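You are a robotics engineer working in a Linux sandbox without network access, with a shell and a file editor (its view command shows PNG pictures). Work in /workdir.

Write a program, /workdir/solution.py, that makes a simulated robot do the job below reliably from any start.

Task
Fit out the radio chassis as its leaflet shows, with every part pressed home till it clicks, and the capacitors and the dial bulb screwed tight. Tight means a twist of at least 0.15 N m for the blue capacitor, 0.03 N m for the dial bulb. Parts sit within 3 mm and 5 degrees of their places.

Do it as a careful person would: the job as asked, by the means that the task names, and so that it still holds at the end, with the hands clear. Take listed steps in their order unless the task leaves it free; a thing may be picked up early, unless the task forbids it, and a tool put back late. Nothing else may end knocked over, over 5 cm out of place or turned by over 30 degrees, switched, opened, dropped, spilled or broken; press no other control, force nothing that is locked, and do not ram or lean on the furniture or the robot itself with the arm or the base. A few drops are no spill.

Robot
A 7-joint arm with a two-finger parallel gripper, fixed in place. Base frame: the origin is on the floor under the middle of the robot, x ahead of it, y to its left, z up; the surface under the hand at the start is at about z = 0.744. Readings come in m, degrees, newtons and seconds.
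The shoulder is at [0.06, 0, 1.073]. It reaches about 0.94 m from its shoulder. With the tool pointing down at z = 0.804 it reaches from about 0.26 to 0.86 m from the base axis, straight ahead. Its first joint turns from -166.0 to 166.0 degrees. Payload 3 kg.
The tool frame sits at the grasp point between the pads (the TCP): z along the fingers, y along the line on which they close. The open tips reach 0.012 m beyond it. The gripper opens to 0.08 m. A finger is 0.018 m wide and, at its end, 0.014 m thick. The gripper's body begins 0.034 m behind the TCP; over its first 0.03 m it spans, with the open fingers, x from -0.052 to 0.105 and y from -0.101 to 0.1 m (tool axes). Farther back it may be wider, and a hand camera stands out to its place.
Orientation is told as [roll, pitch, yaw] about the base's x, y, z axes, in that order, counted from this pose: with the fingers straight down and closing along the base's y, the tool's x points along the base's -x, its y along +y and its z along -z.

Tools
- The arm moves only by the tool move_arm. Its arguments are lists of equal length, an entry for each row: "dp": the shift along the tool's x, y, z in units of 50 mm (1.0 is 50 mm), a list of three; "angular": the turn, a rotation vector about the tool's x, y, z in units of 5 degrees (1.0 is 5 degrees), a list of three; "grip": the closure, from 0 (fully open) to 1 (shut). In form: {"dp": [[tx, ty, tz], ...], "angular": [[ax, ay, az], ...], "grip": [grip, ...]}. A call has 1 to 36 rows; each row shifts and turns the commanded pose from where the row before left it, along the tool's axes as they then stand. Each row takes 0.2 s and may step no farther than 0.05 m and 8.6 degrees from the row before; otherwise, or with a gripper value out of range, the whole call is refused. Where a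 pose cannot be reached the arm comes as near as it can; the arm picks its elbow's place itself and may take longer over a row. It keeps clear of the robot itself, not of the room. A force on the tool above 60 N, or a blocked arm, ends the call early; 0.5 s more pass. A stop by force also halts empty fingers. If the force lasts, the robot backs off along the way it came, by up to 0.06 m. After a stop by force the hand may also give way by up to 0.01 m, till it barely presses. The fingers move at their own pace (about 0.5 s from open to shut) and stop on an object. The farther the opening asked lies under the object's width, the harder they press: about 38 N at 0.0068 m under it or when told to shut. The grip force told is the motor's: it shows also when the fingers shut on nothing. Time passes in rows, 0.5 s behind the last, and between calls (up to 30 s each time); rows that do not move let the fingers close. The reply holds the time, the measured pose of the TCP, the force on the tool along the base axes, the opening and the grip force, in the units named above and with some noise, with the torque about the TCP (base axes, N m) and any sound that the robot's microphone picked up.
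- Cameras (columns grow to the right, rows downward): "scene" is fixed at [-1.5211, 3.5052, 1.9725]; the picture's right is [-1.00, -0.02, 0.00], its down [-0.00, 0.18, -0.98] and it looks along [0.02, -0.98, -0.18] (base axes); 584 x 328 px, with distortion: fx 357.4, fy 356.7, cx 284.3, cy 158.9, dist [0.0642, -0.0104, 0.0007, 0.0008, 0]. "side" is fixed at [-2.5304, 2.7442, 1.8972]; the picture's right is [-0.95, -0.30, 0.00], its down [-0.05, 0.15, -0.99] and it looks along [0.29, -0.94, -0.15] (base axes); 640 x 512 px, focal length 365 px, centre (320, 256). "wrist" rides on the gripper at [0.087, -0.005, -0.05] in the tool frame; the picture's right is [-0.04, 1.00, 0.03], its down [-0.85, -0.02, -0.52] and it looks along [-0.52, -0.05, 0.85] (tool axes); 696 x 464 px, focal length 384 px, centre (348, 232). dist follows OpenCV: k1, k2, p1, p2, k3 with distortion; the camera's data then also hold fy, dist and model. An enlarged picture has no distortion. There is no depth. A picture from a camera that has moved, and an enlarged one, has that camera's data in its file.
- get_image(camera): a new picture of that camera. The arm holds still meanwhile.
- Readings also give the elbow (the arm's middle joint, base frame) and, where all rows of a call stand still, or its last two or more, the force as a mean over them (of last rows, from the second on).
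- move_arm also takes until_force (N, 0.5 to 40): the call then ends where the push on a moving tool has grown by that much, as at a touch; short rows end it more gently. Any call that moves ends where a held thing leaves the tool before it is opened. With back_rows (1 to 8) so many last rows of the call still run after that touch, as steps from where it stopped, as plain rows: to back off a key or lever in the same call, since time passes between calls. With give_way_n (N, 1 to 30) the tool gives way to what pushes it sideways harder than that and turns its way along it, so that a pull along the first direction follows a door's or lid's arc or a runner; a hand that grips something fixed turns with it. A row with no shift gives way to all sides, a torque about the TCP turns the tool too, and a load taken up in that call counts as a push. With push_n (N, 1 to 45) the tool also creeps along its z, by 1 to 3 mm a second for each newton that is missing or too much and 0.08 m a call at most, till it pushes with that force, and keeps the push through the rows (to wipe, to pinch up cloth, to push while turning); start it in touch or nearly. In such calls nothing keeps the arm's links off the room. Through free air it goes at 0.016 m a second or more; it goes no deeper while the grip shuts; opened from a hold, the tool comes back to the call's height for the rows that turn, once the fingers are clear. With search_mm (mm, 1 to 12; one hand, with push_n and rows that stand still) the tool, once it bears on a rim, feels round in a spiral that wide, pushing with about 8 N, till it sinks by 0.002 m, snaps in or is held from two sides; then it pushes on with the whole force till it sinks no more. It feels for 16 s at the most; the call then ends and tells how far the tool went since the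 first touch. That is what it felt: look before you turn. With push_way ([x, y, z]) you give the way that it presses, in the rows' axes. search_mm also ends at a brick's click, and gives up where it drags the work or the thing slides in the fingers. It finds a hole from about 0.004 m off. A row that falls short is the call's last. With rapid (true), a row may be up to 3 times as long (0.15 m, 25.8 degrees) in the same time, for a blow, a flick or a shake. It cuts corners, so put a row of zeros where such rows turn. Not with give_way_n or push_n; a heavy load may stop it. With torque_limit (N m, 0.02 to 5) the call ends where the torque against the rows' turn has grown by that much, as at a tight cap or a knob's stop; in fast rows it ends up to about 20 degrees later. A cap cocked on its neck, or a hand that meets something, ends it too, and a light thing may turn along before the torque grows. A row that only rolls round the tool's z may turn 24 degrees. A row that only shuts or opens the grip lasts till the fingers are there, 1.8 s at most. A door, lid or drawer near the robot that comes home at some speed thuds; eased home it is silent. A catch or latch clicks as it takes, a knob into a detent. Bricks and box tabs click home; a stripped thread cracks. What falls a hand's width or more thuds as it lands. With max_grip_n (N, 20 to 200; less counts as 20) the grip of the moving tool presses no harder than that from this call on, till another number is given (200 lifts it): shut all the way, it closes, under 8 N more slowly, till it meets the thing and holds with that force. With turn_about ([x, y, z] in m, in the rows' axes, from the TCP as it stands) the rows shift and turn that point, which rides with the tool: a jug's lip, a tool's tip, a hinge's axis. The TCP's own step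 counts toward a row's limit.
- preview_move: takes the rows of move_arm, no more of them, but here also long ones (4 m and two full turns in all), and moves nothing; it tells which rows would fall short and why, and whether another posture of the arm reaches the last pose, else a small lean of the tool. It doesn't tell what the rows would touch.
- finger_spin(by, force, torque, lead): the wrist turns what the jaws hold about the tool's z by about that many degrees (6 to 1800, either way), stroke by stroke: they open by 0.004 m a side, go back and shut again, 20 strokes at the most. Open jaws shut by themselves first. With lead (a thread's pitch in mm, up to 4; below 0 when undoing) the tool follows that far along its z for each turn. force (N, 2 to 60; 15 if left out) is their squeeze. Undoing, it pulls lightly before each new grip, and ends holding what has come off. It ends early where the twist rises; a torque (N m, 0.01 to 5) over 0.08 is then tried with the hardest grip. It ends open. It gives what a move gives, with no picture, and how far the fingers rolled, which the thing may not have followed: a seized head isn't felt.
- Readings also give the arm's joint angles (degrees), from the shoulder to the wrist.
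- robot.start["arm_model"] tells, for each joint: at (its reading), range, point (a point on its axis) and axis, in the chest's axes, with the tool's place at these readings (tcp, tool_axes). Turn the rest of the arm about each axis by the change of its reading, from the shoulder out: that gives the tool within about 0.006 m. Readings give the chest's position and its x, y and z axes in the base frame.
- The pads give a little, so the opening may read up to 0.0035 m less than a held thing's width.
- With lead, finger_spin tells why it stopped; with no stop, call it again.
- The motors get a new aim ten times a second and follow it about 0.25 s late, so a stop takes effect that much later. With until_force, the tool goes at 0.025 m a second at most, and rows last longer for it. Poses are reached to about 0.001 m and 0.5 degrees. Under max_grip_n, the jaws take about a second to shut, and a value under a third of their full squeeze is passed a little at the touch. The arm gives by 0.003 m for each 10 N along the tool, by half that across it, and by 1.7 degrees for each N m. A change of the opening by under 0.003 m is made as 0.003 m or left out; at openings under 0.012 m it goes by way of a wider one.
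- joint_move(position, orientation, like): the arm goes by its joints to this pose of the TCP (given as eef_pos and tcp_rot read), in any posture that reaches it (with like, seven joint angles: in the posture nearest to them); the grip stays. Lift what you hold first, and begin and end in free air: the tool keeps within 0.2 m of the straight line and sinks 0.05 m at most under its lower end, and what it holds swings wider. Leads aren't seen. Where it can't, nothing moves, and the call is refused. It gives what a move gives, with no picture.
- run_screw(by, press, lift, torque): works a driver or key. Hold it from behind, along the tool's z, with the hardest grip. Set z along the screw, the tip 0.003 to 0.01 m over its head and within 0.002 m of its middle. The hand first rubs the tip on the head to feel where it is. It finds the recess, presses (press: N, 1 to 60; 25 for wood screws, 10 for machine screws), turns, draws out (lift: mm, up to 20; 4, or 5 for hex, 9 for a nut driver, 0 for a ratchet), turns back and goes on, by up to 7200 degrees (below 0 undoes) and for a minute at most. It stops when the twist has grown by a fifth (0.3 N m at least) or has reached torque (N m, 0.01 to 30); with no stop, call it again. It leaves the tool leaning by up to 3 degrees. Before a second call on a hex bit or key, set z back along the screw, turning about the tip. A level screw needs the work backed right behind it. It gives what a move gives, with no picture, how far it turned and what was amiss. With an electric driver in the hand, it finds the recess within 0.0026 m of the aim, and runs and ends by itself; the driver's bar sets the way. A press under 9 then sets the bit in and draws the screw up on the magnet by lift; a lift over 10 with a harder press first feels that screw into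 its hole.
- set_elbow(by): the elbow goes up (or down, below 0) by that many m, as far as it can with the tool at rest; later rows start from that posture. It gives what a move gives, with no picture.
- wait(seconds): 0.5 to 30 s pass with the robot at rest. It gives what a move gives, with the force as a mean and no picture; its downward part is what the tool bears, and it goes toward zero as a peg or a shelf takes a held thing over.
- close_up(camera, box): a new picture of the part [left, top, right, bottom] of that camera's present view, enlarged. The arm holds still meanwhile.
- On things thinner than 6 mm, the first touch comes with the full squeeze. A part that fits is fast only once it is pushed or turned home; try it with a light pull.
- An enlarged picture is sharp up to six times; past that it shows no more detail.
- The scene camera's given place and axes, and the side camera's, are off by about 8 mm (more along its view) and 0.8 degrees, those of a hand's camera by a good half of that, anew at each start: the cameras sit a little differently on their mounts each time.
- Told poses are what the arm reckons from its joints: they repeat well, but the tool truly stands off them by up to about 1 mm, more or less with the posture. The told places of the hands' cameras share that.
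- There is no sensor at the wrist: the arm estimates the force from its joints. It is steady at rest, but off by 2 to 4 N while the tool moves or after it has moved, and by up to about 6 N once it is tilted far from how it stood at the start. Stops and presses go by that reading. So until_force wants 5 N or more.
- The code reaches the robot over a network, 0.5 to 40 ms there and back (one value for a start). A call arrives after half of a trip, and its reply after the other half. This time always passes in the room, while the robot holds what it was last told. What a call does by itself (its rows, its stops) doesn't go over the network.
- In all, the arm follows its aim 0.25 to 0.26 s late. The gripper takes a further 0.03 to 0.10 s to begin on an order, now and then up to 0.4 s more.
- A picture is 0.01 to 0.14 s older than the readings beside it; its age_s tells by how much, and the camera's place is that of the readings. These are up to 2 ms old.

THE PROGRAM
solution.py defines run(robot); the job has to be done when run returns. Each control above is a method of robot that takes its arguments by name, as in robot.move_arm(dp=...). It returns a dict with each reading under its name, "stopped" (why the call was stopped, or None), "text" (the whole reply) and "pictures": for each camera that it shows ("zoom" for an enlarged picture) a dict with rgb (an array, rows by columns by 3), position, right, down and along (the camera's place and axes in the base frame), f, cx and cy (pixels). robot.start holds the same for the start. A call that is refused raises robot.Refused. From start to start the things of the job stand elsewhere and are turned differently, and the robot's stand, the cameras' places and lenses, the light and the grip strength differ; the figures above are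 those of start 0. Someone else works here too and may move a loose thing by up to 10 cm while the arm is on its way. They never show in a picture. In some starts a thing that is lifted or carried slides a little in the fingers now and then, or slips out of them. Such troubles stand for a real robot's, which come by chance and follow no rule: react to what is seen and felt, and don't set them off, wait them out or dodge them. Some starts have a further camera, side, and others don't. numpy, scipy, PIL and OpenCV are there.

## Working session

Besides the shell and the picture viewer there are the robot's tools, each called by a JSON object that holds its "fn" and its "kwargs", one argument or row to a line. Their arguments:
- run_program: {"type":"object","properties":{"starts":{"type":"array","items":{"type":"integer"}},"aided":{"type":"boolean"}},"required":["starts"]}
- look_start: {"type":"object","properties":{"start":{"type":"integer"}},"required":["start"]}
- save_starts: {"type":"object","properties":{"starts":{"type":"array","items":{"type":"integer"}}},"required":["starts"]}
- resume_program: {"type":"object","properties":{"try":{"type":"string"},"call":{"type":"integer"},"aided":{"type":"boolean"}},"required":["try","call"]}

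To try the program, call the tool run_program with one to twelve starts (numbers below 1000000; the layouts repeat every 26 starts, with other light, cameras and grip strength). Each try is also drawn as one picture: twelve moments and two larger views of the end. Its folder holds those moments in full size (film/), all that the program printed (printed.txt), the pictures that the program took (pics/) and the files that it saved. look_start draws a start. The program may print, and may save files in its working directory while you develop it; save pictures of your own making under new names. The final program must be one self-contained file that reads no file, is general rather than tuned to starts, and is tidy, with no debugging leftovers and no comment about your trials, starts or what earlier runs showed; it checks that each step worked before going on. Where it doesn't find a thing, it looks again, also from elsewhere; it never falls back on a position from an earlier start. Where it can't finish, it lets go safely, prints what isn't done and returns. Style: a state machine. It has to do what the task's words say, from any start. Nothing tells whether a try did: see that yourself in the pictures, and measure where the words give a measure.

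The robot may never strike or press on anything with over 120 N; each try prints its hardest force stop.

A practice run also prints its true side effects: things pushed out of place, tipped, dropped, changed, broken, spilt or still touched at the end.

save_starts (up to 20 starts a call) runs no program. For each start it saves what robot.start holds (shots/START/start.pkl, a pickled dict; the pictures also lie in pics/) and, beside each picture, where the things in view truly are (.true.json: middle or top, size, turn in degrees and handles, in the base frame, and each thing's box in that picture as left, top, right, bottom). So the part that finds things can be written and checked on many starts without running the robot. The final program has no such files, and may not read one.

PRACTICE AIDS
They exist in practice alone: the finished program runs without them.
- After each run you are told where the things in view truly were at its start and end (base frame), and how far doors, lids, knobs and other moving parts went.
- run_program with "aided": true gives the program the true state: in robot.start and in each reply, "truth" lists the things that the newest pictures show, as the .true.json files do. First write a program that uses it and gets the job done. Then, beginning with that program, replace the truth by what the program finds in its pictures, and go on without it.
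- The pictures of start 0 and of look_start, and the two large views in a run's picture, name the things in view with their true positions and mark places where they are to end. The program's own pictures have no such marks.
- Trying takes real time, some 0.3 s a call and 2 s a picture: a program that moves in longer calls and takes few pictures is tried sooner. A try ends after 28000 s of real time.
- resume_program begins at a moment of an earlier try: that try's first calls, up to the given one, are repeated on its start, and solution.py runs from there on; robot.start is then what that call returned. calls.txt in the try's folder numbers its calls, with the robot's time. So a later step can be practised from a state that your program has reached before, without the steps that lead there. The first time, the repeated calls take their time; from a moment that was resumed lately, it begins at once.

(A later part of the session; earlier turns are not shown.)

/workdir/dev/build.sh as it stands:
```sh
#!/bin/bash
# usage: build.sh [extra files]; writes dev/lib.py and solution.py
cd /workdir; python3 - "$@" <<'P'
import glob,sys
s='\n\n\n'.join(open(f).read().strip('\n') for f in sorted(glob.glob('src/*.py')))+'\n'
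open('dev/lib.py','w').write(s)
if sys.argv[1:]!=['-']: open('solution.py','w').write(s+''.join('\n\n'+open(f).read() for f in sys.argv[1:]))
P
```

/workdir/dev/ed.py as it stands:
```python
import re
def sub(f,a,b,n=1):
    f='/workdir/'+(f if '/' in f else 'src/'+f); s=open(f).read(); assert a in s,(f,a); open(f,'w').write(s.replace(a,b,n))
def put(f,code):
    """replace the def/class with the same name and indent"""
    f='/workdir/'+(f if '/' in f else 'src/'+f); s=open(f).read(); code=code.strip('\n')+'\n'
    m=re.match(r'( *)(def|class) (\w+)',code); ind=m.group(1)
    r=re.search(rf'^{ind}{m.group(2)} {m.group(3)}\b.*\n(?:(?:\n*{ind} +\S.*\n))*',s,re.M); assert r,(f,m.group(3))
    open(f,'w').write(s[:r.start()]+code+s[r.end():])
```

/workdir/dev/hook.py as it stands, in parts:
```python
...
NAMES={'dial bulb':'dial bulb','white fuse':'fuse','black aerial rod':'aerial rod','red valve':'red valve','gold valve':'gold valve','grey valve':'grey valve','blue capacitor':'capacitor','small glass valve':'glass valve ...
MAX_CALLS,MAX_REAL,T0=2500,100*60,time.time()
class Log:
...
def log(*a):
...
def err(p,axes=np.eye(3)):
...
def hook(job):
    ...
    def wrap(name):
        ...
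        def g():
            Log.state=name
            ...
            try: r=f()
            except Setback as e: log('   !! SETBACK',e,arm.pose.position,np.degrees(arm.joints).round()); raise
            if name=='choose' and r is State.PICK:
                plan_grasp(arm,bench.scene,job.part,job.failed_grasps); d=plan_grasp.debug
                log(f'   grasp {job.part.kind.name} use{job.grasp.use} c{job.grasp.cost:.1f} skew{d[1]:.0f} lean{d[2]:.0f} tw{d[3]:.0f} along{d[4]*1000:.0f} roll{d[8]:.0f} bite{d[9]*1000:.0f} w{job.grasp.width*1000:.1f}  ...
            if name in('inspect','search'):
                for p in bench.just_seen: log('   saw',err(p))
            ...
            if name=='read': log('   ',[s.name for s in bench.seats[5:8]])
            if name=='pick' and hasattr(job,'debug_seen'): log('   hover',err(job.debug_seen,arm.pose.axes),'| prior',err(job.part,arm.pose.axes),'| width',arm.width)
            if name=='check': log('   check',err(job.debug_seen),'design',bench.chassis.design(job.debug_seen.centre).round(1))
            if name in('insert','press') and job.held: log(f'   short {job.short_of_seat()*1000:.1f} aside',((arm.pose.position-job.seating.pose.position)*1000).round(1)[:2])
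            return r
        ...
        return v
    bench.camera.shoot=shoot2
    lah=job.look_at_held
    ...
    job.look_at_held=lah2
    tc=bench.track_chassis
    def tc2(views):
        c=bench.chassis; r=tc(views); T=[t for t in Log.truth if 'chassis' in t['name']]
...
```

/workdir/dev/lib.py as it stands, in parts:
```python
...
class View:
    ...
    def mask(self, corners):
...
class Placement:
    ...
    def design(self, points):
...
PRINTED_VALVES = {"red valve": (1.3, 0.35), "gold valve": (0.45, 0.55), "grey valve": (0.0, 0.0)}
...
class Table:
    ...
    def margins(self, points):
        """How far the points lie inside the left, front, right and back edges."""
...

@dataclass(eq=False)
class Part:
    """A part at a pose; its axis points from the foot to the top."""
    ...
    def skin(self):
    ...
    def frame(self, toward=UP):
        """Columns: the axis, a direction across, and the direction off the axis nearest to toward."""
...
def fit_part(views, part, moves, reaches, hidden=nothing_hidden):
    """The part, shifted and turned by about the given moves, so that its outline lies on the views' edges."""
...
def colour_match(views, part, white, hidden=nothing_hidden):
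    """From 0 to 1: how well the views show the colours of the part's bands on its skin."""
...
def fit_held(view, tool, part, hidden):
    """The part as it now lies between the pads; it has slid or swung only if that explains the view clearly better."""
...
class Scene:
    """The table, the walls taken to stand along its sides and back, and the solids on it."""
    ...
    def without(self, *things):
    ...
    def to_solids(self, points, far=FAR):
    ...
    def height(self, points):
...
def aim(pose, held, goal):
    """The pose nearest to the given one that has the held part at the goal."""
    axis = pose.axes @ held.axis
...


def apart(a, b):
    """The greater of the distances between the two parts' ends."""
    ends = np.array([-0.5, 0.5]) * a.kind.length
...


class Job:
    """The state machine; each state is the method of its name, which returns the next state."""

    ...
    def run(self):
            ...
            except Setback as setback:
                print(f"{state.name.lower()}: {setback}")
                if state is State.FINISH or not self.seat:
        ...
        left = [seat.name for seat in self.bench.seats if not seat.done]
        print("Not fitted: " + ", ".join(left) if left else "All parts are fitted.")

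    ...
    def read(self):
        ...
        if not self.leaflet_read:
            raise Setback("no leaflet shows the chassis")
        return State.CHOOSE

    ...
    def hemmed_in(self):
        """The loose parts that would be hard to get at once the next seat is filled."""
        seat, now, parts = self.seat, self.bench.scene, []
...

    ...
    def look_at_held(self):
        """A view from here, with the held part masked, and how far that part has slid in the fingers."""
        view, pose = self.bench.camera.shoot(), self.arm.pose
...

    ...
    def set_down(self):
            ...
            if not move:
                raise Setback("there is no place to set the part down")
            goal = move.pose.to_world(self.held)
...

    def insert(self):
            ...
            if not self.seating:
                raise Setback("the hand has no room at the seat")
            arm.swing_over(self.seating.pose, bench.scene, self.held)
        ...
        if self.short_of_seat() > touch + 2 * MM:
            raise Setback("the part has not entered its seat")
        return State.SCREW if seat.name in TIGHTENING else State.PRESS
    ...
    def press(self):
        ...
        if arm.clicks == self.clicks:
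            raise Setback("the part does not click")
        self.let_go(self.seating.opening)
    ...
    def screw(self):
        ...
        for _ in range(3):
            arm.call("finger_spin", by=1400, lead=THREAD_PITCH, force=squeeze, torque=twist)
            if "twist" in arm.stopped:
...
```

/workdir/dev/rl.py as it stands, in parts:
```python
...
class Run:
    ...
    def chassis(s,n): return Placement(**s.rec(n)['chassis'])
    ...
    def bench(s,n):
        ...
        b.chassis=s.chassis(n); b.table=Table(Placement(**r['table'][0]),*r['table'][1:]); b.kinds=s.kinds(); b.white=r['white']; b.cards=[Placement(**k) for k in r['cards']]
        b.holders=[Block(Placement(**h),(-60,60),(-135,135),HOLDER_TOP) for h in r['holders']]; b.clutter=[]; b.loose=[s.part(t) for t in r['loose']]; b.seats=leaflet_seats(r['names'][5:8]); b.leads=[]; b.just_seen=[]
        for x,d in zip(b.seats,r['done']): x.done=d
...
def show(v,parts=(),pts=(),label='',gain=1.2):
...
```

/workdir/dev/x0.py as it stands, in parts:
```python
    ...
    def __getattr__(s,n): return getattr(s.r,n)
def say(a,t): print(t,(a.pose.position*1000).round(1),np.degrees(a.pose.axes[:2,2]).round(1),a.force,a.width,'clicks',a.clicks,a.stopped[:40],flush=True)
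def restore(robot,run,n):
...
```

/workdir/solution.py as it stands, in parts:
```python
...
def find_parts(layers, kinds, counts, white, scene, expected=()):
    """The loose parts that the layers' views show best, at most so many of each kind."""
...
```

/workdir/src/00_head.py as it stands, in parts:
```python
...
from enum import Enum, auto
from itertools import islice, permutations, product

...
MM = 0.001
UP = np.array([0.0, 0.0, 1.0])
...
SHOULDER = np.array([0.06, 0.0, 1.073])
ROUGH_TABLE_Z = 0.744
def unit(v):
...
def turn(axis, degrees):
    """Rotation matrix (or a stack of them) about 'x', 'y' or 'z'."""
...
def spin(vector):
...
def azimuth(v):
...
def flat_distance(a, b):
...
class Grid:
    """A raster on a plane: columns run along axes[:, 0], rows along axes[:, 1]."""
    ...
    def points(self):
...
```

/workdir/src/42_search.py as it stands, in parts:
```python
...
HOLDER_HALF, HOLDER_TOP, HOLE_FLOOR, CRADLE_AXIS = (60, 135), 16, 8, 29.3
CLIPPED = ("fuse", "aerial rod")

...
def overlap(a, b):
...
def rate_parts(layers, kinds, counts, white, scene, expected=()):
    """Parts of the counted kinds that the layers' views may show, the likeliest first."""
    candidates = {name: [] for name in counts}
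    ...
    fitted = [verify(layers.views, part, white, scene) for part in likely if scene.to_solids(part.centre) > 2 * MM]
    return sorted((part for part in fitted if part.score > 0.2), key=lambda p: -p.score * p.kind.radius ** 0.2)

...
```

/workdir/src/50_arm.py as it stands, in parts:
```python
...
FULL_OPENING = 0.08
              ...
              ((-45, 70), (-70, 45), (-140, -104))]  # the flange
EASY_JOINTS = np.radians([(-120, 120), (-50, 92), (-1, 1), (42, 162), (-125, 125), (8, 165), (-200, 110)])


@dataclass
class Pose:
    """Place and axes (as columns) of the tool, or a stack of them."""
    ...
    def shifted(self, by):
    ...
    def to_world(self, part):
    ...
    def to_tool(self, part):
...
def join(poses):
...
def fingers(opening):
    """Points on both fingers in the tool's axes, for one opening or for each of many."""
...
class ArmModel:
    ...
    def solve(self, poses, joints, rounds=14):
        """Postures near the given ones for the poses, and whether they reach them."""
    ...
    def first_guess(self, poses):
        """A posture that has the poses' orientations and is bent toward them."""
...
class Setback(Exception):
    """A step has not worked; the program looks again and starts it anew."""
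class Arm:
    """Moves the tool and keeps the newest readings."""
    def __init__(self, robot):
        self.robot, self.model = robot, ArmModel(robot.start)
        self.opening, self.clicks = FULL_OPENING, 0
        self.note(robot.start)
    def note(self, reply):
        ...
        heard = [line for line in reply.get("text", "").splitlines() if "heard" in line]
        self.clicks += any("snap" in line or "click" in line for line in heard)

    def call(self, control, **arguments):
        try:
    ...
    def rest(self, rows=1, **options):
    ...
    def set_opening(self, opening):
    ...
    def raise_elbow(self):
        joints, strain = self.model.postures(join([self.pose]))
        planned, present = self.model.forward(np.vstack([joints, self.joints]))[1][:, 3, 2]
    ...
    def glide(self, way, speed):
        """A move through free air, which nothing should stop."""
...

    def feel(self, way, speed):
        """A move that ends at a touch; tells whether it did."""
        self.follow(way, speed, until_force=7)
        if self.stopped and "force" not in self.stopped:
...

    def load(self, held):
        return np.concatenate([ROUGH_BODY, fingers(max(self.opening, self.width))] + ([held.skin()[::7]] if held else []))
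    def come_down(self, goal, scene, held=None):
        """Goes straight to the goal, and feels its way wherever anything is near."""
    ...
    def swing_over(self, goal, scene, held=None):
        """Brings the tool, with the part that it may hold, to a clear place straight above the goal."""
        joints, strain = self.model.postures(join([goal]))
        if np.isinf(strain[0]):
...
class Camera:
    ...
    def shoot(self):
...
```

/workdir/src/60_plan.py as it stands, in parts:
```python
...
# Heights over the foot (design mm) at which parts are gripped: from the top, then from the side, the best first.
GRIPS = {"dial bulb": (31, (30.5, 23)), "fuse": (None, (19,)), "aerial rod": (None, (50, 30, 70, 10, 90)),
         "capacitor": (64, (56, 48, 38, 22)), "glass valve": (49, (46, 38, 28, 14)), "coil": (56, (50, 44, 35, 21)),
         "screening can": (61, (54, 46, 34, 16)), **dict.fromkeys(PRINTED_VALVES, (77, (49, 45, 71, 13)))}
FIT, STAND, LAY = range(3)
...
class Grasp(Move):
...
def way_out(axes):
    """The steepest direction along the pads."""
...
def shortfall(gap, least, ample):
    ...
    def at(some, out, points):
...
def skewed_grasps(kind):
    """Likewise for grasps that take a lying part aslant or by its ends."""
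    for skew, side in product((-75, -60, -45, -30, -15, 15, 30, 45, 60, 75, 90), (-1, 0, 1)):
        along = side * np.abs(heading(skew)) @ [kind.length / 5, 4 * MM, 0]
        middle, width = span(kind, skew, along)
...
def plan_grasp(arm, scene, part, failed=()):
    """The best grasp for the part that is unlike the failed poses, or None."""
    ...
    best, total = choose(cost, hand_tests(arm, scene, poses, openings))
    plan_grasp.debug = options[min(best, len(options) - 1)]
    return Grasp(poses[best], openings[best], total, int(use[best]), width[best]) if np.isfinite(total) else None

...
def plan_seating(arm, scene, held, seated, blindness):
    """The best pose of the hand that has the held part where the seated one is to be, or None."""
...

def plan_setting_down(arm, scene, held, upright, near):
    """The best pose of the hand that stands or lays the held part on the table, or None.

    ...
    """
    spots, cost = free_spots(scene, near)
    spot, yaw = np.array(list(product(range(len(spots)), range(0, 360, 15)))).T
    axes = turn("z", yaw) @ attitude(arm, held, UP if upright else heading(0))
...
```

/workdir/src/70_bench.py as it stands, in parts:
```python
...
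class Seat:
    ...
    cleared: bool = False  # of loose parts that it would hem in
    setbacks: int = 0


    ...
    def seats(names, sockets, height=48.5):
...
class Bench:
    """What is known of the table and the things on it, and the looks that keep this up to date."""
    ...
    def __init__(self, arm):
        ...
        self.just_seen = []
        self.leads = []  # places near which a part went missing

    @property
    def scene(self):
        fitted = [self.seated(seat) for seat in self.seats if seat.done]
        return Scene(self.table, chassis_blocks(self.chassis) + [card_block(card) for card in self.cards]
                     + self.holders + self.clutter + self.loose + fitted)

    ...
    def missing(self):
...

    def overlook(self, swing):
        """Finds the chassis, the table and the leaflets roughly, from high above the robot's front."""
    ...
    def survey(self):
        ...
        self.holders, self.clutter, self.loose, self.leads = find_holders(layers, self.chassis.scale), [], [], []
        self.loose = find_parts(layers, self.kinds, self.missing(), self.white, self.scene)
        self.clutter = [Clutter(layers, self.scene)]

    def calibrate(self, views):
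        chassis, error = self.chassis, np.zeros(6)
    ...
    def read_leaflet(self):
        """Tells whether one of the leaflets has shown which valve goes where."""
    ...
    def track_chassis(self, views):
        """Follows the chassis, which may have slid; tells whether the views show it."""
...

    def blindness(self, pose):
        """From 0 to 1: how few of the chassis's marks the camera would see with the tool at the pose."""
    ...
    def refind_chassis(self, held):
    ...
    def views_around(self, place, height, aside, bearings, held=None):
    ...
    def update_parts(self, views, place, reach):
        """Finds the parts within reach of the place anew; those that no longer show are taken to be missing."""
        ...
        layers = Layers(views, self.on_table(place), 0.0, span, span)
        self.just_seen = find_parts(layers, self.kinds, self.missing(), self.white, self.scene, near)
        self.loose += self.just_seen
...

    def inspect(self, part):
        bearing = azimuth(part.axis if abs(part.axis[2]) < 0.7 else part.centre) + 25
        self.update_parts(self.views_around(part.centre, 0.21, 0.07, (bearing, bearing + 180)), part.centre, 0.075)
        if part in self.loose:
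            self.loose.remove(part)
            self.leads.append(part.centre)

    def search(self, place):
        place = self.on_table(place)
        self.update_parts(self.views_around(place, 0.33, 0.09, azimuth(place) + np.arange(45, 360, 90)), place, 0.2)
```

```bash
cd /workdir/dev && cat > e1.py <<'EOF'
from ed import *
# ---- arm
put('50_arm.py','''
    def postures(self, poses, leeway=0.0):
        """A posture for each pose and how strained it is; the strain is infinite where none is found."""
        joints, reached = self.solve(poses, self.first_guess(poses))
        middle, half = EASY_JOINTS.mean(1), np.ptp(EASY_JOINTS, axis=1) / 2
        joints = (joints - middle + np.pi) % (2 * np.pi) - np.pi + middle
        use = np.abs(joints - middle) / (half + np.radians(leeway))
        return joints, np.where(reached & (use.max(1) <= 1), (use ** 6).sum(1), np.inf)
''')
sub('50_arm.py','joints, strain = self.model.postures(join([goal]))','joints, strain = self.model.postures(join([goal]), LEEWAY)')
sub('50_arm.py','joints, strain = self.model.postures(join([self.pose]))','joints, strain = self.model.postures(join([self.pose]), LEEWAY)')
sub('50_arm.py','(8, 165), (-200, 110)])\n','(8, 165), (-200, 110)])\nLEEWAY = 7  # degrees by which the joints may pass those ranges on the way\n')
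sub('50_arm.py','''    def load(self, held):''','''    def push_way(self):
        """Downward and a little inward, because the arm yields outward under a load."""
        return unit(-UP - 0.14 * unit((self.pose.position - SHOULDER) * [1, 1, 0]))

    def push(self, force, **options):
        self.rest(4, push_n=force, push_way=(self.push_way() @ self.pose.axes).tolist(), **options)

    def relax(self):
        """Takes off what is left of a push."""
        if self.force[2] > 5:
            self.feel(self.pose.shifted(-0.4 * MM * self.force[2] * self.push_way()), 0.02)

    def load(self, held):''')
sub('50_arm.py','''    def call(self, control''','''    @property
    def empty(self):
        return self.width < 4 * MM

    def call(self, control''')
# ---- plan
sub('60_plan.py','''    for skew, side in product((-75, -60, -45, -30, -15, 15, 30, 45, 60, 75, 90), (-1, 0, 1)):
''','''    skews = (-45, -30, -15, 15, 30, 45) + (() if "hollow" in kind.colours else (-75, -60, 60, 75, 90))
    for skew, side in product(skews, (-1, 0, 1)):
''')
put('60_plan.py','''
def free_spots(scene, near, used):
    """The best places on the table for setting a part down and taking it again, and their costs."""
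    table = scene.table
    spots = Grid(table.frame.origin, turn("z", table.frame.yaw), (-0.5, 0.5), table.low[1] + [0.09, 0.45], 0.03)
    spots = spots.points().reshape(-1, 3)
    cost = (1.5 * shortfall(scene.to_solids(spots + 0.01 * UP, 0.11), 50, 110) + 2 * flat_distance(spots, near)
            + 1.5 * shortfall(table.margins(spots).min(1), 85, 170)
            + sum(1.5 * (flat_distance(spots, place) < 0.04) for place in used))
    cost[np.abs(flat_distance(spots, SHOULDER) - 0.58) > 0.17] = np.inf
    best = np.argsort(cost)[:60]
    return spots[best], cost[best]
''')
sub('60_plan.py','def plan_setting_down(arm, scene, held, upright, near):','def plan_setting_down(arm, scene, held, upright, spots, cost):')
sub('60_plan.py','    spots, cost = free_spots(scene, near)\n','')
sub('60_plan.py','The best pose of the hand that stands or lays the held part on the table, or None.','The best pose of the hand that stands or lays the held part on one of the spots, or None.')
sub('60_plan.py','    plan_grasp.debug = options[min(best, len(options) - 1)]\n','')
# ---- search
sub('42_search.py','''    """Parts of the counted kinds that the layers' views may show, the likeliest first."""''','''    """Parts of the counted kinds that the layers' views may show."""''')
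sub('42_search.py','''    return sorted((part for part in fitted if part.score > 0.2), key=lambda p: -p.score * p.kind.radius ** 0.2)''','''    return [part for part in fitted if part.score > 0.2]''')
put('42_search.py','''
def select_parts(rated, counts, likelihood):
    """The likeliest of the rated parts that leave each other room, at most so many of each kind."""
    found = []
    for part in sorted(rated, key=likelihood, reverse=True):
        wanted = sum(other.kind is part.kind for other in found) < counts[part.kind.name]
        if wanted and not any(overlap(part, other) for other in found):
            found.append(part)
    return found
''')
# ---- bench
sub('70_bench.py','''    setbacks: int = 0
''','''    effort: int = 0  # steps spent on it
''')
sub('70_bench.py','''@dataclass
class Seat''','''@dataclass(eq=False)
class Seat''')
sub('70_bench.py','''        self.leads = []  # places near which a part went missing
''','''        self.leads = []  # places near which a part went missing
        self.doubted = []  # parts that a close look has not shown
''')
sub('70_bench.py','self.loose = find_parts(layers, self.kinds, self.missing(), self.white, self.scene)','self.loose = self.find_parts(layers)')
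sub('70_bench.py','self.just_seen = find_parts(layers, self.kinds, self.missing(), self.white, self.scene, near)','self.just_seen = self.find_parts(layers, near)')
sub('70_bench.py','''    def calibrate(self, views):''','''    def find_parts(self, layers, expected=()):
        """The missing parts that the layers show; those near the chassis are the likelier."""
        def likelihood(part):
            nearness = np.interp(flat_distance(part.centre, self.chassis.origin), (0.55, 0.7), (1, 0.6))
            doubts = sum(other.kind is part.kind and overlap(part, other) for other in self.doubted)
            return part.score * part.kind.radius ** 0.2 * nearness * 0.6 ** doubts

        rated = rate_parts(layers, self.kinds, self.missing(), self.white, self.scene, expected)
        return select_parts(rated, self.missing(), likelihood)

    def calibrate(self, views):''')
put('70_bench.py','''
    def inspect(self, part):
        bearing = azimuth(part.axis if abs(part.axis[2]) < 0.7 else part.centre) + 25
        views = self.views_around(part.centre, 0.21, 0.07, (bearing, bearing + 180))
        self.update_parts(views, part.centre, 0.075)
        if part in self.loose:
            self.loose.remove(part)
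            self.leads.append(part.centre)
        if not any(other.kind is part.kind for other in self.just_seen):
            self.doubted.append(part)
''')
sub('70_bench.py','''    def overlook(self, swing):''','''    def put_off(self, seat):
        """Lets the other seats for that kind of part come first."""
        last = max(index for index, other in enumerate(self.seats) if other.name == seat.name)
        self.seats.remove(seat)
        self.seats.insert(last, seat)

    def overlook(self, swing):''')
sub('70_bench.py','''    def blindness(self, pose):''','''    def sighting(self, views, part, spread, reach):
        """The part as the views show it within reach of its place, with a score for its outline and its colours."""
        scene = self.scene
        hidden = scene.without(*(s for s in scene.solids if isinstance(s, Part) and overlap(s, part))).hidden
        seen = fit_part(views, part, np.diag(spread), (reach, 0.0015), hidden)
        return replace(seen, score=seen.score * colour_match(views, seen, self.white, hidden))

    def shows_loose(self, view, part):
        return self.sighting([view], part, [0.001, 0.001, 0.0004, 0.005, 0.005, 0.01], 0.003).score > 0.27

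    def shows_seated(self, views, seat):
        if not views:
            return False
        self.track_chassis(views)
        seated = self.seated(seat)
        seen = self.sighting(views, seated, [0.0005, 0.0005, 0.002, 0.01, 0.01, 0.01], 0.004)
        return seen.score > 0.2 and np.linalg.norm(seen.centre - seated.centre) < 3 * MM

    def blindness(self, pose):''')
EOF
python3 e1.py
cat > ../src/80_job.py <<'EOF'
# ---------------------------------------------------------------- the job

TIGHTENING = {"dial bulb": (15, 0.06), "capacitor": (20, 0.2)}  # squeeze (N) and twist (N m), with a reserve
THREAD_PITCH = 1.5
FIRST_TOUCH = {"dial bulb": 4.1, "fuse": 4.5, "aerial rod": 4.5, "capacitor": 4.8, "glass valve": 6.5, "coil": 4,
               "screening can": 11, **dict.fromkeys(PRINTED_VALVES, 6.5)}  # mm short of the seat
PUSHES = (10, 18, 26, 34, 44)
MOST_EFFORT = 150


class State(Enum):
    OVERLOOK = auto()
    SURVEY = auto()
    READ = auto()
    CHOOSE = auto()
    SEARCH = auto()
    INSPECT = auto()
    PICK = auto()
    SET_DOWN = auto()
    INSERT = auto()
    PRESS = auto()
    SCREW = auto()
    CHECK = auto()
    RECOVER = auto()
    FINISH = auto()
    DONE = auto()


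EFFORTS = {State.OVERLOOK: 15, State.SURVEY: 25, State.READ: 10, State.SEARCH: 3}


def cost_of(move):
    return move.cost if move else 99


def aim(pose, held, goal):
    """The pose nearest to the given one that has the held part at the goal."""
    axis = pose.axes @ held.axis
    axes = spin(np.cross(axis, goal.axis) * np.sign(axis @ goal.axis)) @ pose.axes
    return Pose(goal.centre - axes @ held.centre, axes)


def apart(a, b):
    """The greater of the distances between the two parts' ends."""
    ends = np.array([-0.5, 0.5]) * a.kind.length
    return np.linalg.norm(a.at(ends) - b.at(ends * np.sign(a.axis @ b.axis)), axis=1).max()


class Job:
    """The state machine; each state is the method of its name, which returns the next state."""

    def __init__(self, robot):
        self.arm = Arm(robot)
        self.bench = Bench(self.arm)
        self.swings = cycle((0, 35, -35))
        self.leaflet_read = False
        self.part = self.grasp = None  # the part to be taken next, and how
        self.looked_twice = False
        self.held = None  # the part in the hand, in the tool's axes
        self.fumbles = 0  # setbacks since it was taken
        self.seating = None  # how the hand is to bring it home
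        self.failed_grasps, self.used_spots = [], []

    def run(self):
        state = State.OVERLOOK
        while state is not State.DONE:
            seat = self.seat
            if seat:
                seat.effort += EFFORTS.get(state, 1)
            if not seat or seat.effort > MOST_EFFORT:
                state = State.FINISH
            try:
                state = getattr(self, state.name.lower())()
            except Setback as setback:
                print(f"{state.name.lower()}: {setback}")
                state = State.DONE if state is State.FINISH else State.RECOVER
        left = [seat.name for seat in self.bench.seats if not seat.done]
        print("Not fitted: " + ", ".join(left) if left else "All parts are fitted.")

    @property
    def seat(self):
        return next((seat for seat in self.bench.seats if not seat.done), None)

    # ---- looking

    def overlook(self):
        self.bench.overlook(next(self.swings))
        return State.SURVEY

    def survey(self):
        self.bench.survey()
        return State.CHOOSE

    def read(self):
        self.leaflet_read = self.bench.read_leaflet()
        if not self.leaflet_read:
            raise Setback("no leaflet shows the chassis")
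        return State.CHOOSE

    def inspect(self):
        self.bench.inspect(self.part)
        return State.CHOOSE

    def search(self):
        self.bench.search(self.bench.leads.pop())
        return State.CHOOSE

    def choose(self):
        bench = self.bench
        if not bench.kinds:
            return State.SURVEY if bench.chassis else State.OVERLOOK
        if not self.leaflet_read:
            return State.READ
        if not bench.missing():
            bench.leads.clear()
        if bench.leads:
            return State.SEARCH
        parts = self.hemmed_in() or [part for part in bench.loose if part.kind.name == self.seat.name]
        if not parts:
            return State.SURVEY
        self.part, self.grasp = self.easiest(parts)
        if not self.grasp:
            self.part, self.grasp = self.easiest([self.part] + self.in_the_way(parts))
        if self.part not in bench.just_seen:
            return State.INSPECT
        if not self.grasp:
            bench.just_seen = []
            self.seat.effort += 20
            raise Setback(f"the hand does not get at the {self.part.kind.name}")
        return State.PICK

    def easiest(self, parts):
        """The part that is the easiest to take, and its grasp."""
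        grasps = [(part, plan_grasp(self.arm, self.bench.scene, part, self.failed_grasps)) for part in parts]
        return min(grasps, key=lambda pair: cost_of(pair[1]) - 2 * (pair[0] in self.bench.just_seen))

    def in_the_way(self, parts):
        """The loose parts without which the hand would get at one of these."""
        return [other for part, other in product(parts, self.bench.loose)
                if other is not part and flat_distance(other.centre, part.centre) < 0.13
                and plan_grasp(self.arm, self.bench.scene.without(other), part)]

    def hemmed_in(self):
        """The loose parts that would be hard to get at once the next seat is filled."""
        seat, now, parts = self.seat, self.bench.scene, []
        seated = self.bench.seated(seat)
        for part in self.bench.loose:
            if not seat.cleared and flat_distance(part.centre, seated.centre) < 0.2:
                later = cost_of(plan_grasp(self.arm, Scene(now.table, now.solids + [seated]), part))
                if later > 12 and later > cost_of(plan_grasp(self.arm, now, part)) + 1:
                    parts.append(part)
        seat.cleared = not parts
        return parts

    # ---- handling

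    def pick(self):
        arm, bench, part, grasp, scene = self.arm, self.bench, self.part, self.grasp, self.bench.scene
        bench.just_seen = []
        self.failed_grasps.append(grasp.pose)
        hover = grasp.pose.shifted(0.04 * way_out(grasp.pose.axes))
        arm.opening = grasp.opening
        arm.swing_over(hover, scene)
        arm.come_down(hover, scene)
        self.looked_twice = not (bench.shows_loose(bench.camera.shoot(), part) or self.looked_twice)
        if self.looked_twice:
            self.failed_grasps.pop()
            return State.INSPECT
        arm.come_down(grasp.pose, scene)
        arm.set_opening(0)
        least, most = sorted((grasp.width, 2 * part.kind.radius))
        if not 0.5 * least < arm.width < most + 3 * MM:
            arm.set_opening(grasp.opening)
            raise Setback("the fingers have not shut on the part")
        held = arm.pose.to_tool(part)
        if arm.width < 2 * part.kind.radius + 2 * MM:
            held = replace(held, centre=held.centre * [1, 0, 1], axis=unit(held.axis * [1, 0, 1]))
        bench.loose.remove(part)
        self.held, self.fumbles = held, 0
        arm.glide(hover, 0.05)
        self.failed_grasps.pop()
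        return self.with_held()

    def with_held(self):
        name = self.held.kind.name
        chances = 1 + sum(seat.name == name and not seat.done for seat in self.bench.seats)
        ready = self.grasp.use == FIT and name == self.seat.name and self.fumbles < chances
        return State.INSERT if ready else State.SET_DOWN

    def look_at_held(self):
        """A view from here, with the held part masked, and how far that part has slid in the fingers."""
        view, pose = self.bench.camera.shoot(), self.arm.pose
        if self.arm.empty:
            raise Setback("the part has left the fingers")
        expected = pose.to_world(self.held)
        seen = fit_held(view, pose, expected, self.arm.behind_fingers)
        self.held = pose.to_tool(seen)
        view.mask(seen.skin())
        return view, apart(seen, expected)

    def let_go(self, opening):
        self.arm.relax()
        self.held = None
        self.arm.set_opening(opening)
        self.arm.glide(self.arm.pose.shifted(0.045 * way_out(self.arm.pose.axes)), 0.07)

    def set_down(self):
        arm, bench, scene = self.arm, self.bench, self.bench.scene
        spots = free_spots(scene, (arm.pose.position + bench.seated(self.seat).centre) / 2, self.used_spots)
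        for _ in range(3):
            can_stand = self.held.axis[2] < -0.5 and self.held.kind.name not in CLIPPED
            move = (can_stand and plan_setting_down(arm, scene, self.held, True, *spots)
                    or plan_setting_down(arm, scene, self.held, False, *spots))
            if not move:
                raise Setback("there is no place to set the part down")
            goal = move.pose.to_world(self.held)
            arm.swing_over(move.pose, scene, self.held)
            if goal.axis[2] < 0.7 or self.look_at_held()[1] < 4 * MM:
                break
        if goal.axis[2] > 0.7 or self.fumbles:
            self.used_spots.append(goal.centre)
        pose = aim(move.pose, self.held, goal)
        arm.come_down(pose.shifted(16 * MM * UP), scene, self.held)
        arm.feel(pose.shifted(-4 * MM * UP), 0.008)
        bench.loose.append(goal)
        self.let_go(move.opening)
        self.part = goal
        return State.INSPECT

    def insert(self):
        arm, bench, seat = self.arm, self.bench, self.seat
        for attempt in range(4):
            seated = bench.seated(seat)
            self.seating = plan_seating(arm, bench.scene, self.held, seated, bench.blindness)
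            if not self.seating:
                raise Setback("the hand has no room at the seat")
            arm.swing_over(self.seating.pose.shifted(0.04 * UP), bench.scene, self.held)
            view, slid = self.look_at_held()
            if not bench.track_chassis([view]) and attempt == 0:
                bench.refind_chassis(self.held)
            elif slid + apart(seated, bench.seated(seat)) < 5 * MM:
                break
        touch, arm.clicked = FIRST_TOUCH[seat.name] * MM, False
        pose = aim(self.seating.pose, self.held, bench.seated(seat))
        arm.glide(Pose(np.append(pose.position[:2], arm.pose.position[2]), pose.axes), 0.03)
        arm.come_down(pose.shifted(UP * (touch + 12 * MM)), bench.scene, self.held)
        bench.track_chassis([self.look_at_held()[0]])
        pose = self.seating.pose = aim(self.seating.pose, self.held, bench.seated(seat))
        arm.glide(pose.shifted(UP * (touch + 8 * MM)), 0.02)
        arm.feel(pose.shifted(-2 * MM * UP), 0.007)
        for help_in in ({}, {"search_mm": 3}):
            if self.short_of_seat() > touch + 1.5 * MM and not arm.clicked:
                arm.push(10, **help_in)
        if self.short_of_seat() > touch + 3 * MM and not arm.clicked:
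            raise Setback("the part has not entered its seat")
        return State.SCREW if seat.name in TIGHTENING else State.PRESS

    def short_of_seat(self):
        return self.arm.pose.position[2] - self.seating.pose.position[2]

    def press(self):
        """Pushes harder and harder till the part clicks; if it will not, another seat may be its own."""
        arm, start = self.arm, self.arm.pose.position
        for force in PUSHES:
            if arm.clicked or self.short_of_seat() < -5 * MM or flat_distance(arm.pose.position, start) > 3.5 * MM:
                break
            arm.push(force)
        if not arm.clicked:
            self.bench.put_off(self.seat)
            raise Setback("the part does not click")
        self.let_go(self.seating.opening)
        return State.CHECK

    def screw(self):
        """Turns the part till it is tight and a further try moves it no more."""
        arm = self.arm
        squeeze, twist = TIGHTENING[self.seat.name]
        arm.relax()
        for _ in range(5):
            before = self.short_of_seat()
            arm.call("finger_spin", by=1400, lead=THREAD_PITCH, force=squeeze, torque=twist)
            tight = "twist" in arm.stopped and before - self.short_of_seat() < MM
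            if tight or self.short_of_seat() < -5 * MM:
                break
        if not tight or self.short_of_seat() > 2.5 * MM:
            arm.call("finger_spin", by=-1400, lead=-THREAD_PITCH, force=40)
            arm.set_opening(0)
            raise Setback("the part does not screw home")
        self.let_go(self.seating.opening)
        return State.CHECK

    def check(self):
        bench, seat = self.bench, self.seat
        place, seat.done = bench.seated(seat).centre, True
        if not bench.shows_seated([bench.camera.shoot()], seat):
            seat.done = bench.shows_seated(bench.views_around(place, 0.2, 0.12, (60, 180, 300)), seat)
        if not seat.done:
            bench.leads.append(place)
            raise Setback("the part is not seen in its seat")
        self.used_spots = []
        return State.CHOOSE

    def recover(self):
        arm, bench = self.arm, self.bench
        self.fumbles += 1
        arm.relax()
        if self.held:
            arm.rest(2)
            if arm.empty:
                self.held = None
                bench.leads.append(arm.pose.position)
        if self.held and self.fumbles > 7:
            self.put_down_here()
        elif bench.table and bench.scene.height(arm.pose.position) < 0.16:
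            arm.feel(arm.pose.shifted(0.03 * way_out(arm.pose.axes)), 0.02, 15)
        return self.with_held() if self.held else State.CHOOSE

    def put_down_here(self):
        arm = self.arm
        arm.feel(arm.pose.shifted(-UP * self.bench.scene.height(arm.pose.position)), 0.02)
        self.bench.leads.append(arm.pose.position)
        self.let_go(arm.width + 0.01)

    def finish(self):
        arm = self.arm
        if self.held:
            try:
                self.set_down()
            except Setback:
                self.put_down_here()
        arm.glide(arm.pose.shifted(UP * max(ROUGH_TABLE_Z + 0.3 - arm.pose.position[2], 0.01)), 0.1)
        return State.DONE


def run(robot):
    Job(robot).run()
EOF
cat > e2.py <<'EOF'
from ed import *
sub('00_head.py','import islice,','import cycle, islice,')
sub('50_arm.py','self.opening, self.clicks = FULL_OPENING, 0','self.opening, self.clicked = FULL_OPENING, False')
sub('50_arm.py','self.clicks += any(','self.clicked |= any(')
sub('50_arm.py','def feel(self, way, speed):','def feel(self, way, speed, force=7):')
sub('50_arm.py','until_force=7)','until_force=force)')
EOF
python3 e2.py; cat t28.py | head -40
```

```text
from rl import *
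import lib,collections
D=[];cnt=collections.Counter()
for name in ('021_start4','021_start9','022_start4','022_start7','022_start9'):
  R=Run(name); prev=None
  for r in R.data:
    if r['state']=='pick': prev=None
    if r['held'] and r['state'] in('insert','set_down'):
        prev=prev or r['held']; k=(name,r['held'][0],r['state']); cnt[k]+=1
        if cnt[k]>(6 if r['state']=='insert' else 2): continue
        n=r['pic']; p=R.pose(n).to_world(R.part(prev)); T=min(r['truth'],key=lambda t:np.linalg.norm(t['centre']-p.centre))
        D.append((f"{name[2]}_{name[-1]} {n} {r['state'][:3]}",R.view(n),R.pose(n),p,R.bench(n).scene,T))
def fit2(view,tool,part,hidden,A=0.001):
    view = copy(view); view.clear = np.full_like(view.clear, 255)
    moves = np.kron(np.eye(2), tool.axes.T); moves[4,:3]=np.cross(tool.axes[:,1],part.centre-tool.position)
    firm=moves*np.array([0.0004,0.0003,0.0007,0.003,0.005,0.003])[:,None]; loose=moves*np.array([A,0.0003,0.004,0.003,0.08,0.003])[:,None]
    stayed = fit_part([view], part, firm, (0.002, 0.001),hidden)
    starts=[]
    for z,a in ((0,0),(4,0),(-4,0),(8,0),(0,0.12),(0,-0.12)):
        m=moves[2]*z*MM+moves[4]*a; starts.append(replace(part,centre=part.centre+m[:3],axis=spin(m[3:])@part.axis))
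    slid = max((fit_part([view], s, loose, (0.004, 0.002, 0.001),hidden) for s in starts), key=lambda p: p.score)
    return stayed,slid
if __name__=='__main__':
  for tag,v,tool,p,sc,T in D:
    a,b=fit2(v,tool,p,sc.hidden,0.0007 if 'ins' in tag else 0.003); foot=lambda q:((q.at(-q.kind.length/2)-p.at(-p.kind.length/2))@tool.axes*1000)[::2].round(1)
    o=''
    for z,an in ((3,0),(0,0.09)):
        q=replace(p,centre=tool.position+spin(an*tool.axes[:,1])@(p.centre-tool.position)-z*MM*tool.axes[:,2],axis=spin(an*tool.axes[:,1])@p.axis)
        c,d=fit2(v,tool,q,sc.hidden,0.0007 if 'ins' in tag else 0.003); o+=f' |{d.score/c.score:.2f} {foot(d)}'
    print(tag,p.kind.name[:5],((T['centre']-p.centre)@tool.axes*1000)[::2].round(0),T['tilt']%90,f'{a.score:.2f}',foot(a),f'{b.score/a.score:.2f}',foot(b),o)
```

```bash
cd /workdir/dev && cat > e3.py <<'EOF'
from ed import *
sub('80_job.py','self.arm.behind_fingers','self.bench.scene.hidden')
sub('dev/hook.py','2500,100*60','2600,170*60')
sub('dev/hook.py','''                plan_grasp(arm,bench.scene,job.part,job.failed_grasps); d=plan_grasp.debug
                log(f'   grasp {job.part.kind.name} use{job.grasp.use} c{job.grasp.cost:.1f} skew{d[1]:.0f} lean{d[2]:.0f} tw{d[3]:.0f} along{d[4]*1000:.0f} roll{d[8]:.0f} bite{d[9]*1000:.0f} w{job.grasp.width*1000:.1f} open{job.grasp.opening*1000:.0f}')
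''','''                h=job.grasp.pose.to_tool(job.part); A=job.grasp.pose.axes
                log(f'   grasp {job.part.kind.name} use{job.grasp.use} c{job.grasp.cost:.1f} skew{np.degrees(np.arcsin(np.clip(h.axis[1],-1,1))):.0f} lean{np.degrees(np.arcsin(np.clip(-h.axis[2],-1,1))):.0f} roll{np.degrees(np.arcsin(A[2,1])):.0f} at {(h.centre*1000).round()} w{job.grasp.width*1000:.1f} open{job.grasp.opening*1000:.0f} xyz {job.part.centre}')
''')
sub('dev/hook.py','''            if name=='pick' and hasattr(job,'debug_seen'): log('   hover',err(job.debug_seen,arm.pose.axes),'| prior',err(job.part,arm.pose.axes),'| width',arm.width)
            if name=='check': log('   check',err(job.debug_seen),'design',bench.chassis.design(job.debug_seen.centre).round(1))
''','''            if name=='pick': log('   width',arm.width)
''')
sub('dev/hook.py','''            except Setback as e: log(''','''            except (ValueError,IndexError,TypeError,AttributeError,KeyError,cv2.error):
                import traceback; log('   !! ERROR',traceback.format_exc()); raise Setback('error')
            except Setback as e: log(''')
sub('dev/hook.py','''    tc=bench.track_chassis
''','''    sg=bench.sighting
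    def sg2(views,part,*a):
        r=sg(views,part,*a); log('   sight',Log.state,err(r),'off',((r.centre-part.centre)*1000).round(1)); return r
    bench.sighting=sg2
    tc=bench.track_chassis
''')
sub('dev/x0.py',"'clicks',a.clicks","'clicked',a.clicked")
sub('dev/rl.py',"b.leads=[];","b.leads=[]; b.doubted=[];")
EOF
python3 e3.py; cd ..
dev/build.sh dev/hook.py; export OMP_NUM_THREADS=1; cat > dev/t30.py <<'EOF'
from rl import *
import lib
for name in ('022_start4','022_start7','022_start9'):
    R=Run(name); k=0
    for r in R.data[:260]:
        if r['state']=='check':
            b=R.bench(r['pic']); seat=next(s for s in b.seats if not s.done); seat.done=True
            s=b.sighting([R.view(r['pic'])],b.seated(seat),[0.0005, 0.0005, 0.002, 0.01, 0.01, 0.01], 0.004)
            print(name,seat.name,b.shows_seated([R.view(r['pic'])],seat),round(s.score,2),end=' | ')
        if r['state']=='set_down' and k<4:
            k+=1; b=R.bench(r['pic']); sp=free_spots(b.scene,b.chassis.origin,[]); m=plan_setting_down(b.arm,b.scene,R.part(r['held']),True,*sp); print('spot',m and (m.pose.position,round(m.cost,1)),np.isfinite(sp[1]).sum())
EOF
python3 dev/t30.py
```

```text
spot (array([ 0.7363, -0.0365,  0.7602]), np.float64(1.4)) 60
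022_start4 dial bulb True 0.61 | 022_start4 fuse True 0.61 | 022_start4 aerial rod True 0.63 | spot (array([ 0.7216, -0.0538,  0.7855]), np.float64(1.0)) 60
022_start4 capacitor True 0.81 | spot (array([ 0.7229, -0.0539,  0.7851]), np.float64(1.1)) 60
022_start4 capacitor True 0.57 | spot (array([ 0.7214, -0.0508,  0.7774]), np.float64(1.0)) 60
022_start4 grey valve True 0.68 | 022_start4 gold valve True 0.65 | 022_start4 red valve True 0.64 | 022_start4 glass valve True 0.43 | 022_start4 glass valve True 0.49 | 022_start4 glass valve True 0.49 | 022_start4 coil True 0.81 | spot (array([0.6746, 0.3589, 0.7751]), np.float64(2.0)) 60
022_start7 dial bulb True 0.51 | 022_start7 fuse True 0.6 | 022_start7 aerial rod True 0.6 | spot (array([0.6679, 0.3352, 0.7994]), np.float64(1.0)) 60
spot (array([0.6957, 0.2931, 0.7997]), np.float64(1.0)) 60
spot (array([0.6969, 0.2889, 0.8001]), np.float64(1.0)) 60
022_start7 capacitor True 0.69 | 022_start7 capacitor True 0.58 | 022_start7 grey valve True 0.6 | 022_start7 gold valve True 0.62 | 022_start7 red valve True 0.63 | 022_start7 glass valve True 0.4 | 022_start7 glass valve True 0.4 | 022_start7 glass valve True 0.42 | 022_start7 coil True 0.8 | 022_start7 coil True 0.74 | spot (array([0.5954, 0.4875, 0.773 ]), np.float64(1.0)) 60
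022_start9 dial bulb True 0.49 | 022_start9 fuse True 0.61 | 022_start9 aerial rod True 0.63 | spot (array([0.6099, 0.4713, 0.7976]), np.float64(1.0)) 60
022_start9 capacitor True 0.68 | spot (array([0.6097, 0.4721, 0.797 ]), np.float64(1.1)) 60
spot (array([0.6066, 0.4816, 0.7982]), np.float64(1.1)) 60
022_start9 capacitor True 0.72 | 022_start9 gold valve True 0.51 | 022_start9 grey valve True 0.45 | 022_start9 red valve True 0.69 | 
```

```bash
cd /workdir/dev && cat > e4.py <<'EOF'
from ed import *
sub('60_plan.py','''            + sum(1.5 * (flat_distance(spots, place) < 0.04) for place in used))
    cost[np.abs(flat_distance(spots, SHOULDER) - 0.58) > 0.17] = np.inf
''','''            + np.interp(flat_distance(spots, SHOULDER), (0.41, 0.46, 0.62, 0.75), (0.7, 0, 0, 1.3), np.inf, np.inf)
            + sum(1.5 * (flat_distance(spots, place) < 0.04) for place in used))
''')
EOF
python3 e4.py; cd ..; dev/build.sh dev/hook.py; OMP_NUM_THREADS=1 python3 dev/t30.py | grep -o "spot.*" | head -12
```

```text
spot (array([0.6524, 0.0993, 0.7602]), np.float64(1.6)) 60
spot (array([0.587 , 0.1174, 0.7855]), np.float64(1.3)) 60
spot (array([0.6546, 0.1072, 0.7851]), np.float64(1.3)) 60
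spot (array([0.6518, 0.1097, 0.7774]), np.float64(1.3)) 60
spot (array([0.5361, 0.4152, 0.7751]), np.float64(2.2)) 60
spot (array([0.5303, 0.4185, 0.7994]), np.float64(1.3)) 60
spot (array([0.5351, 0.4117, 0.7997]), np.float64(1.3)) 60
spot (array([0.5373, 0.4079, 0.8001]), np.float64(1.3)) 60
spot (array([ 0.4997, -0.2926,  0.773 ]), np.float64(1.1)) 60
spot (array([ 0.4786, -0.3027,  0.7976]), np.float64(1.2)) 60
spot (array([ 0.4986, -0.2958,  0.797 ]), np.float64(1.1)) 60
spot (array([ 0.4886, -0.2966,  0.7982]), np.float64(1.1)) 60
```

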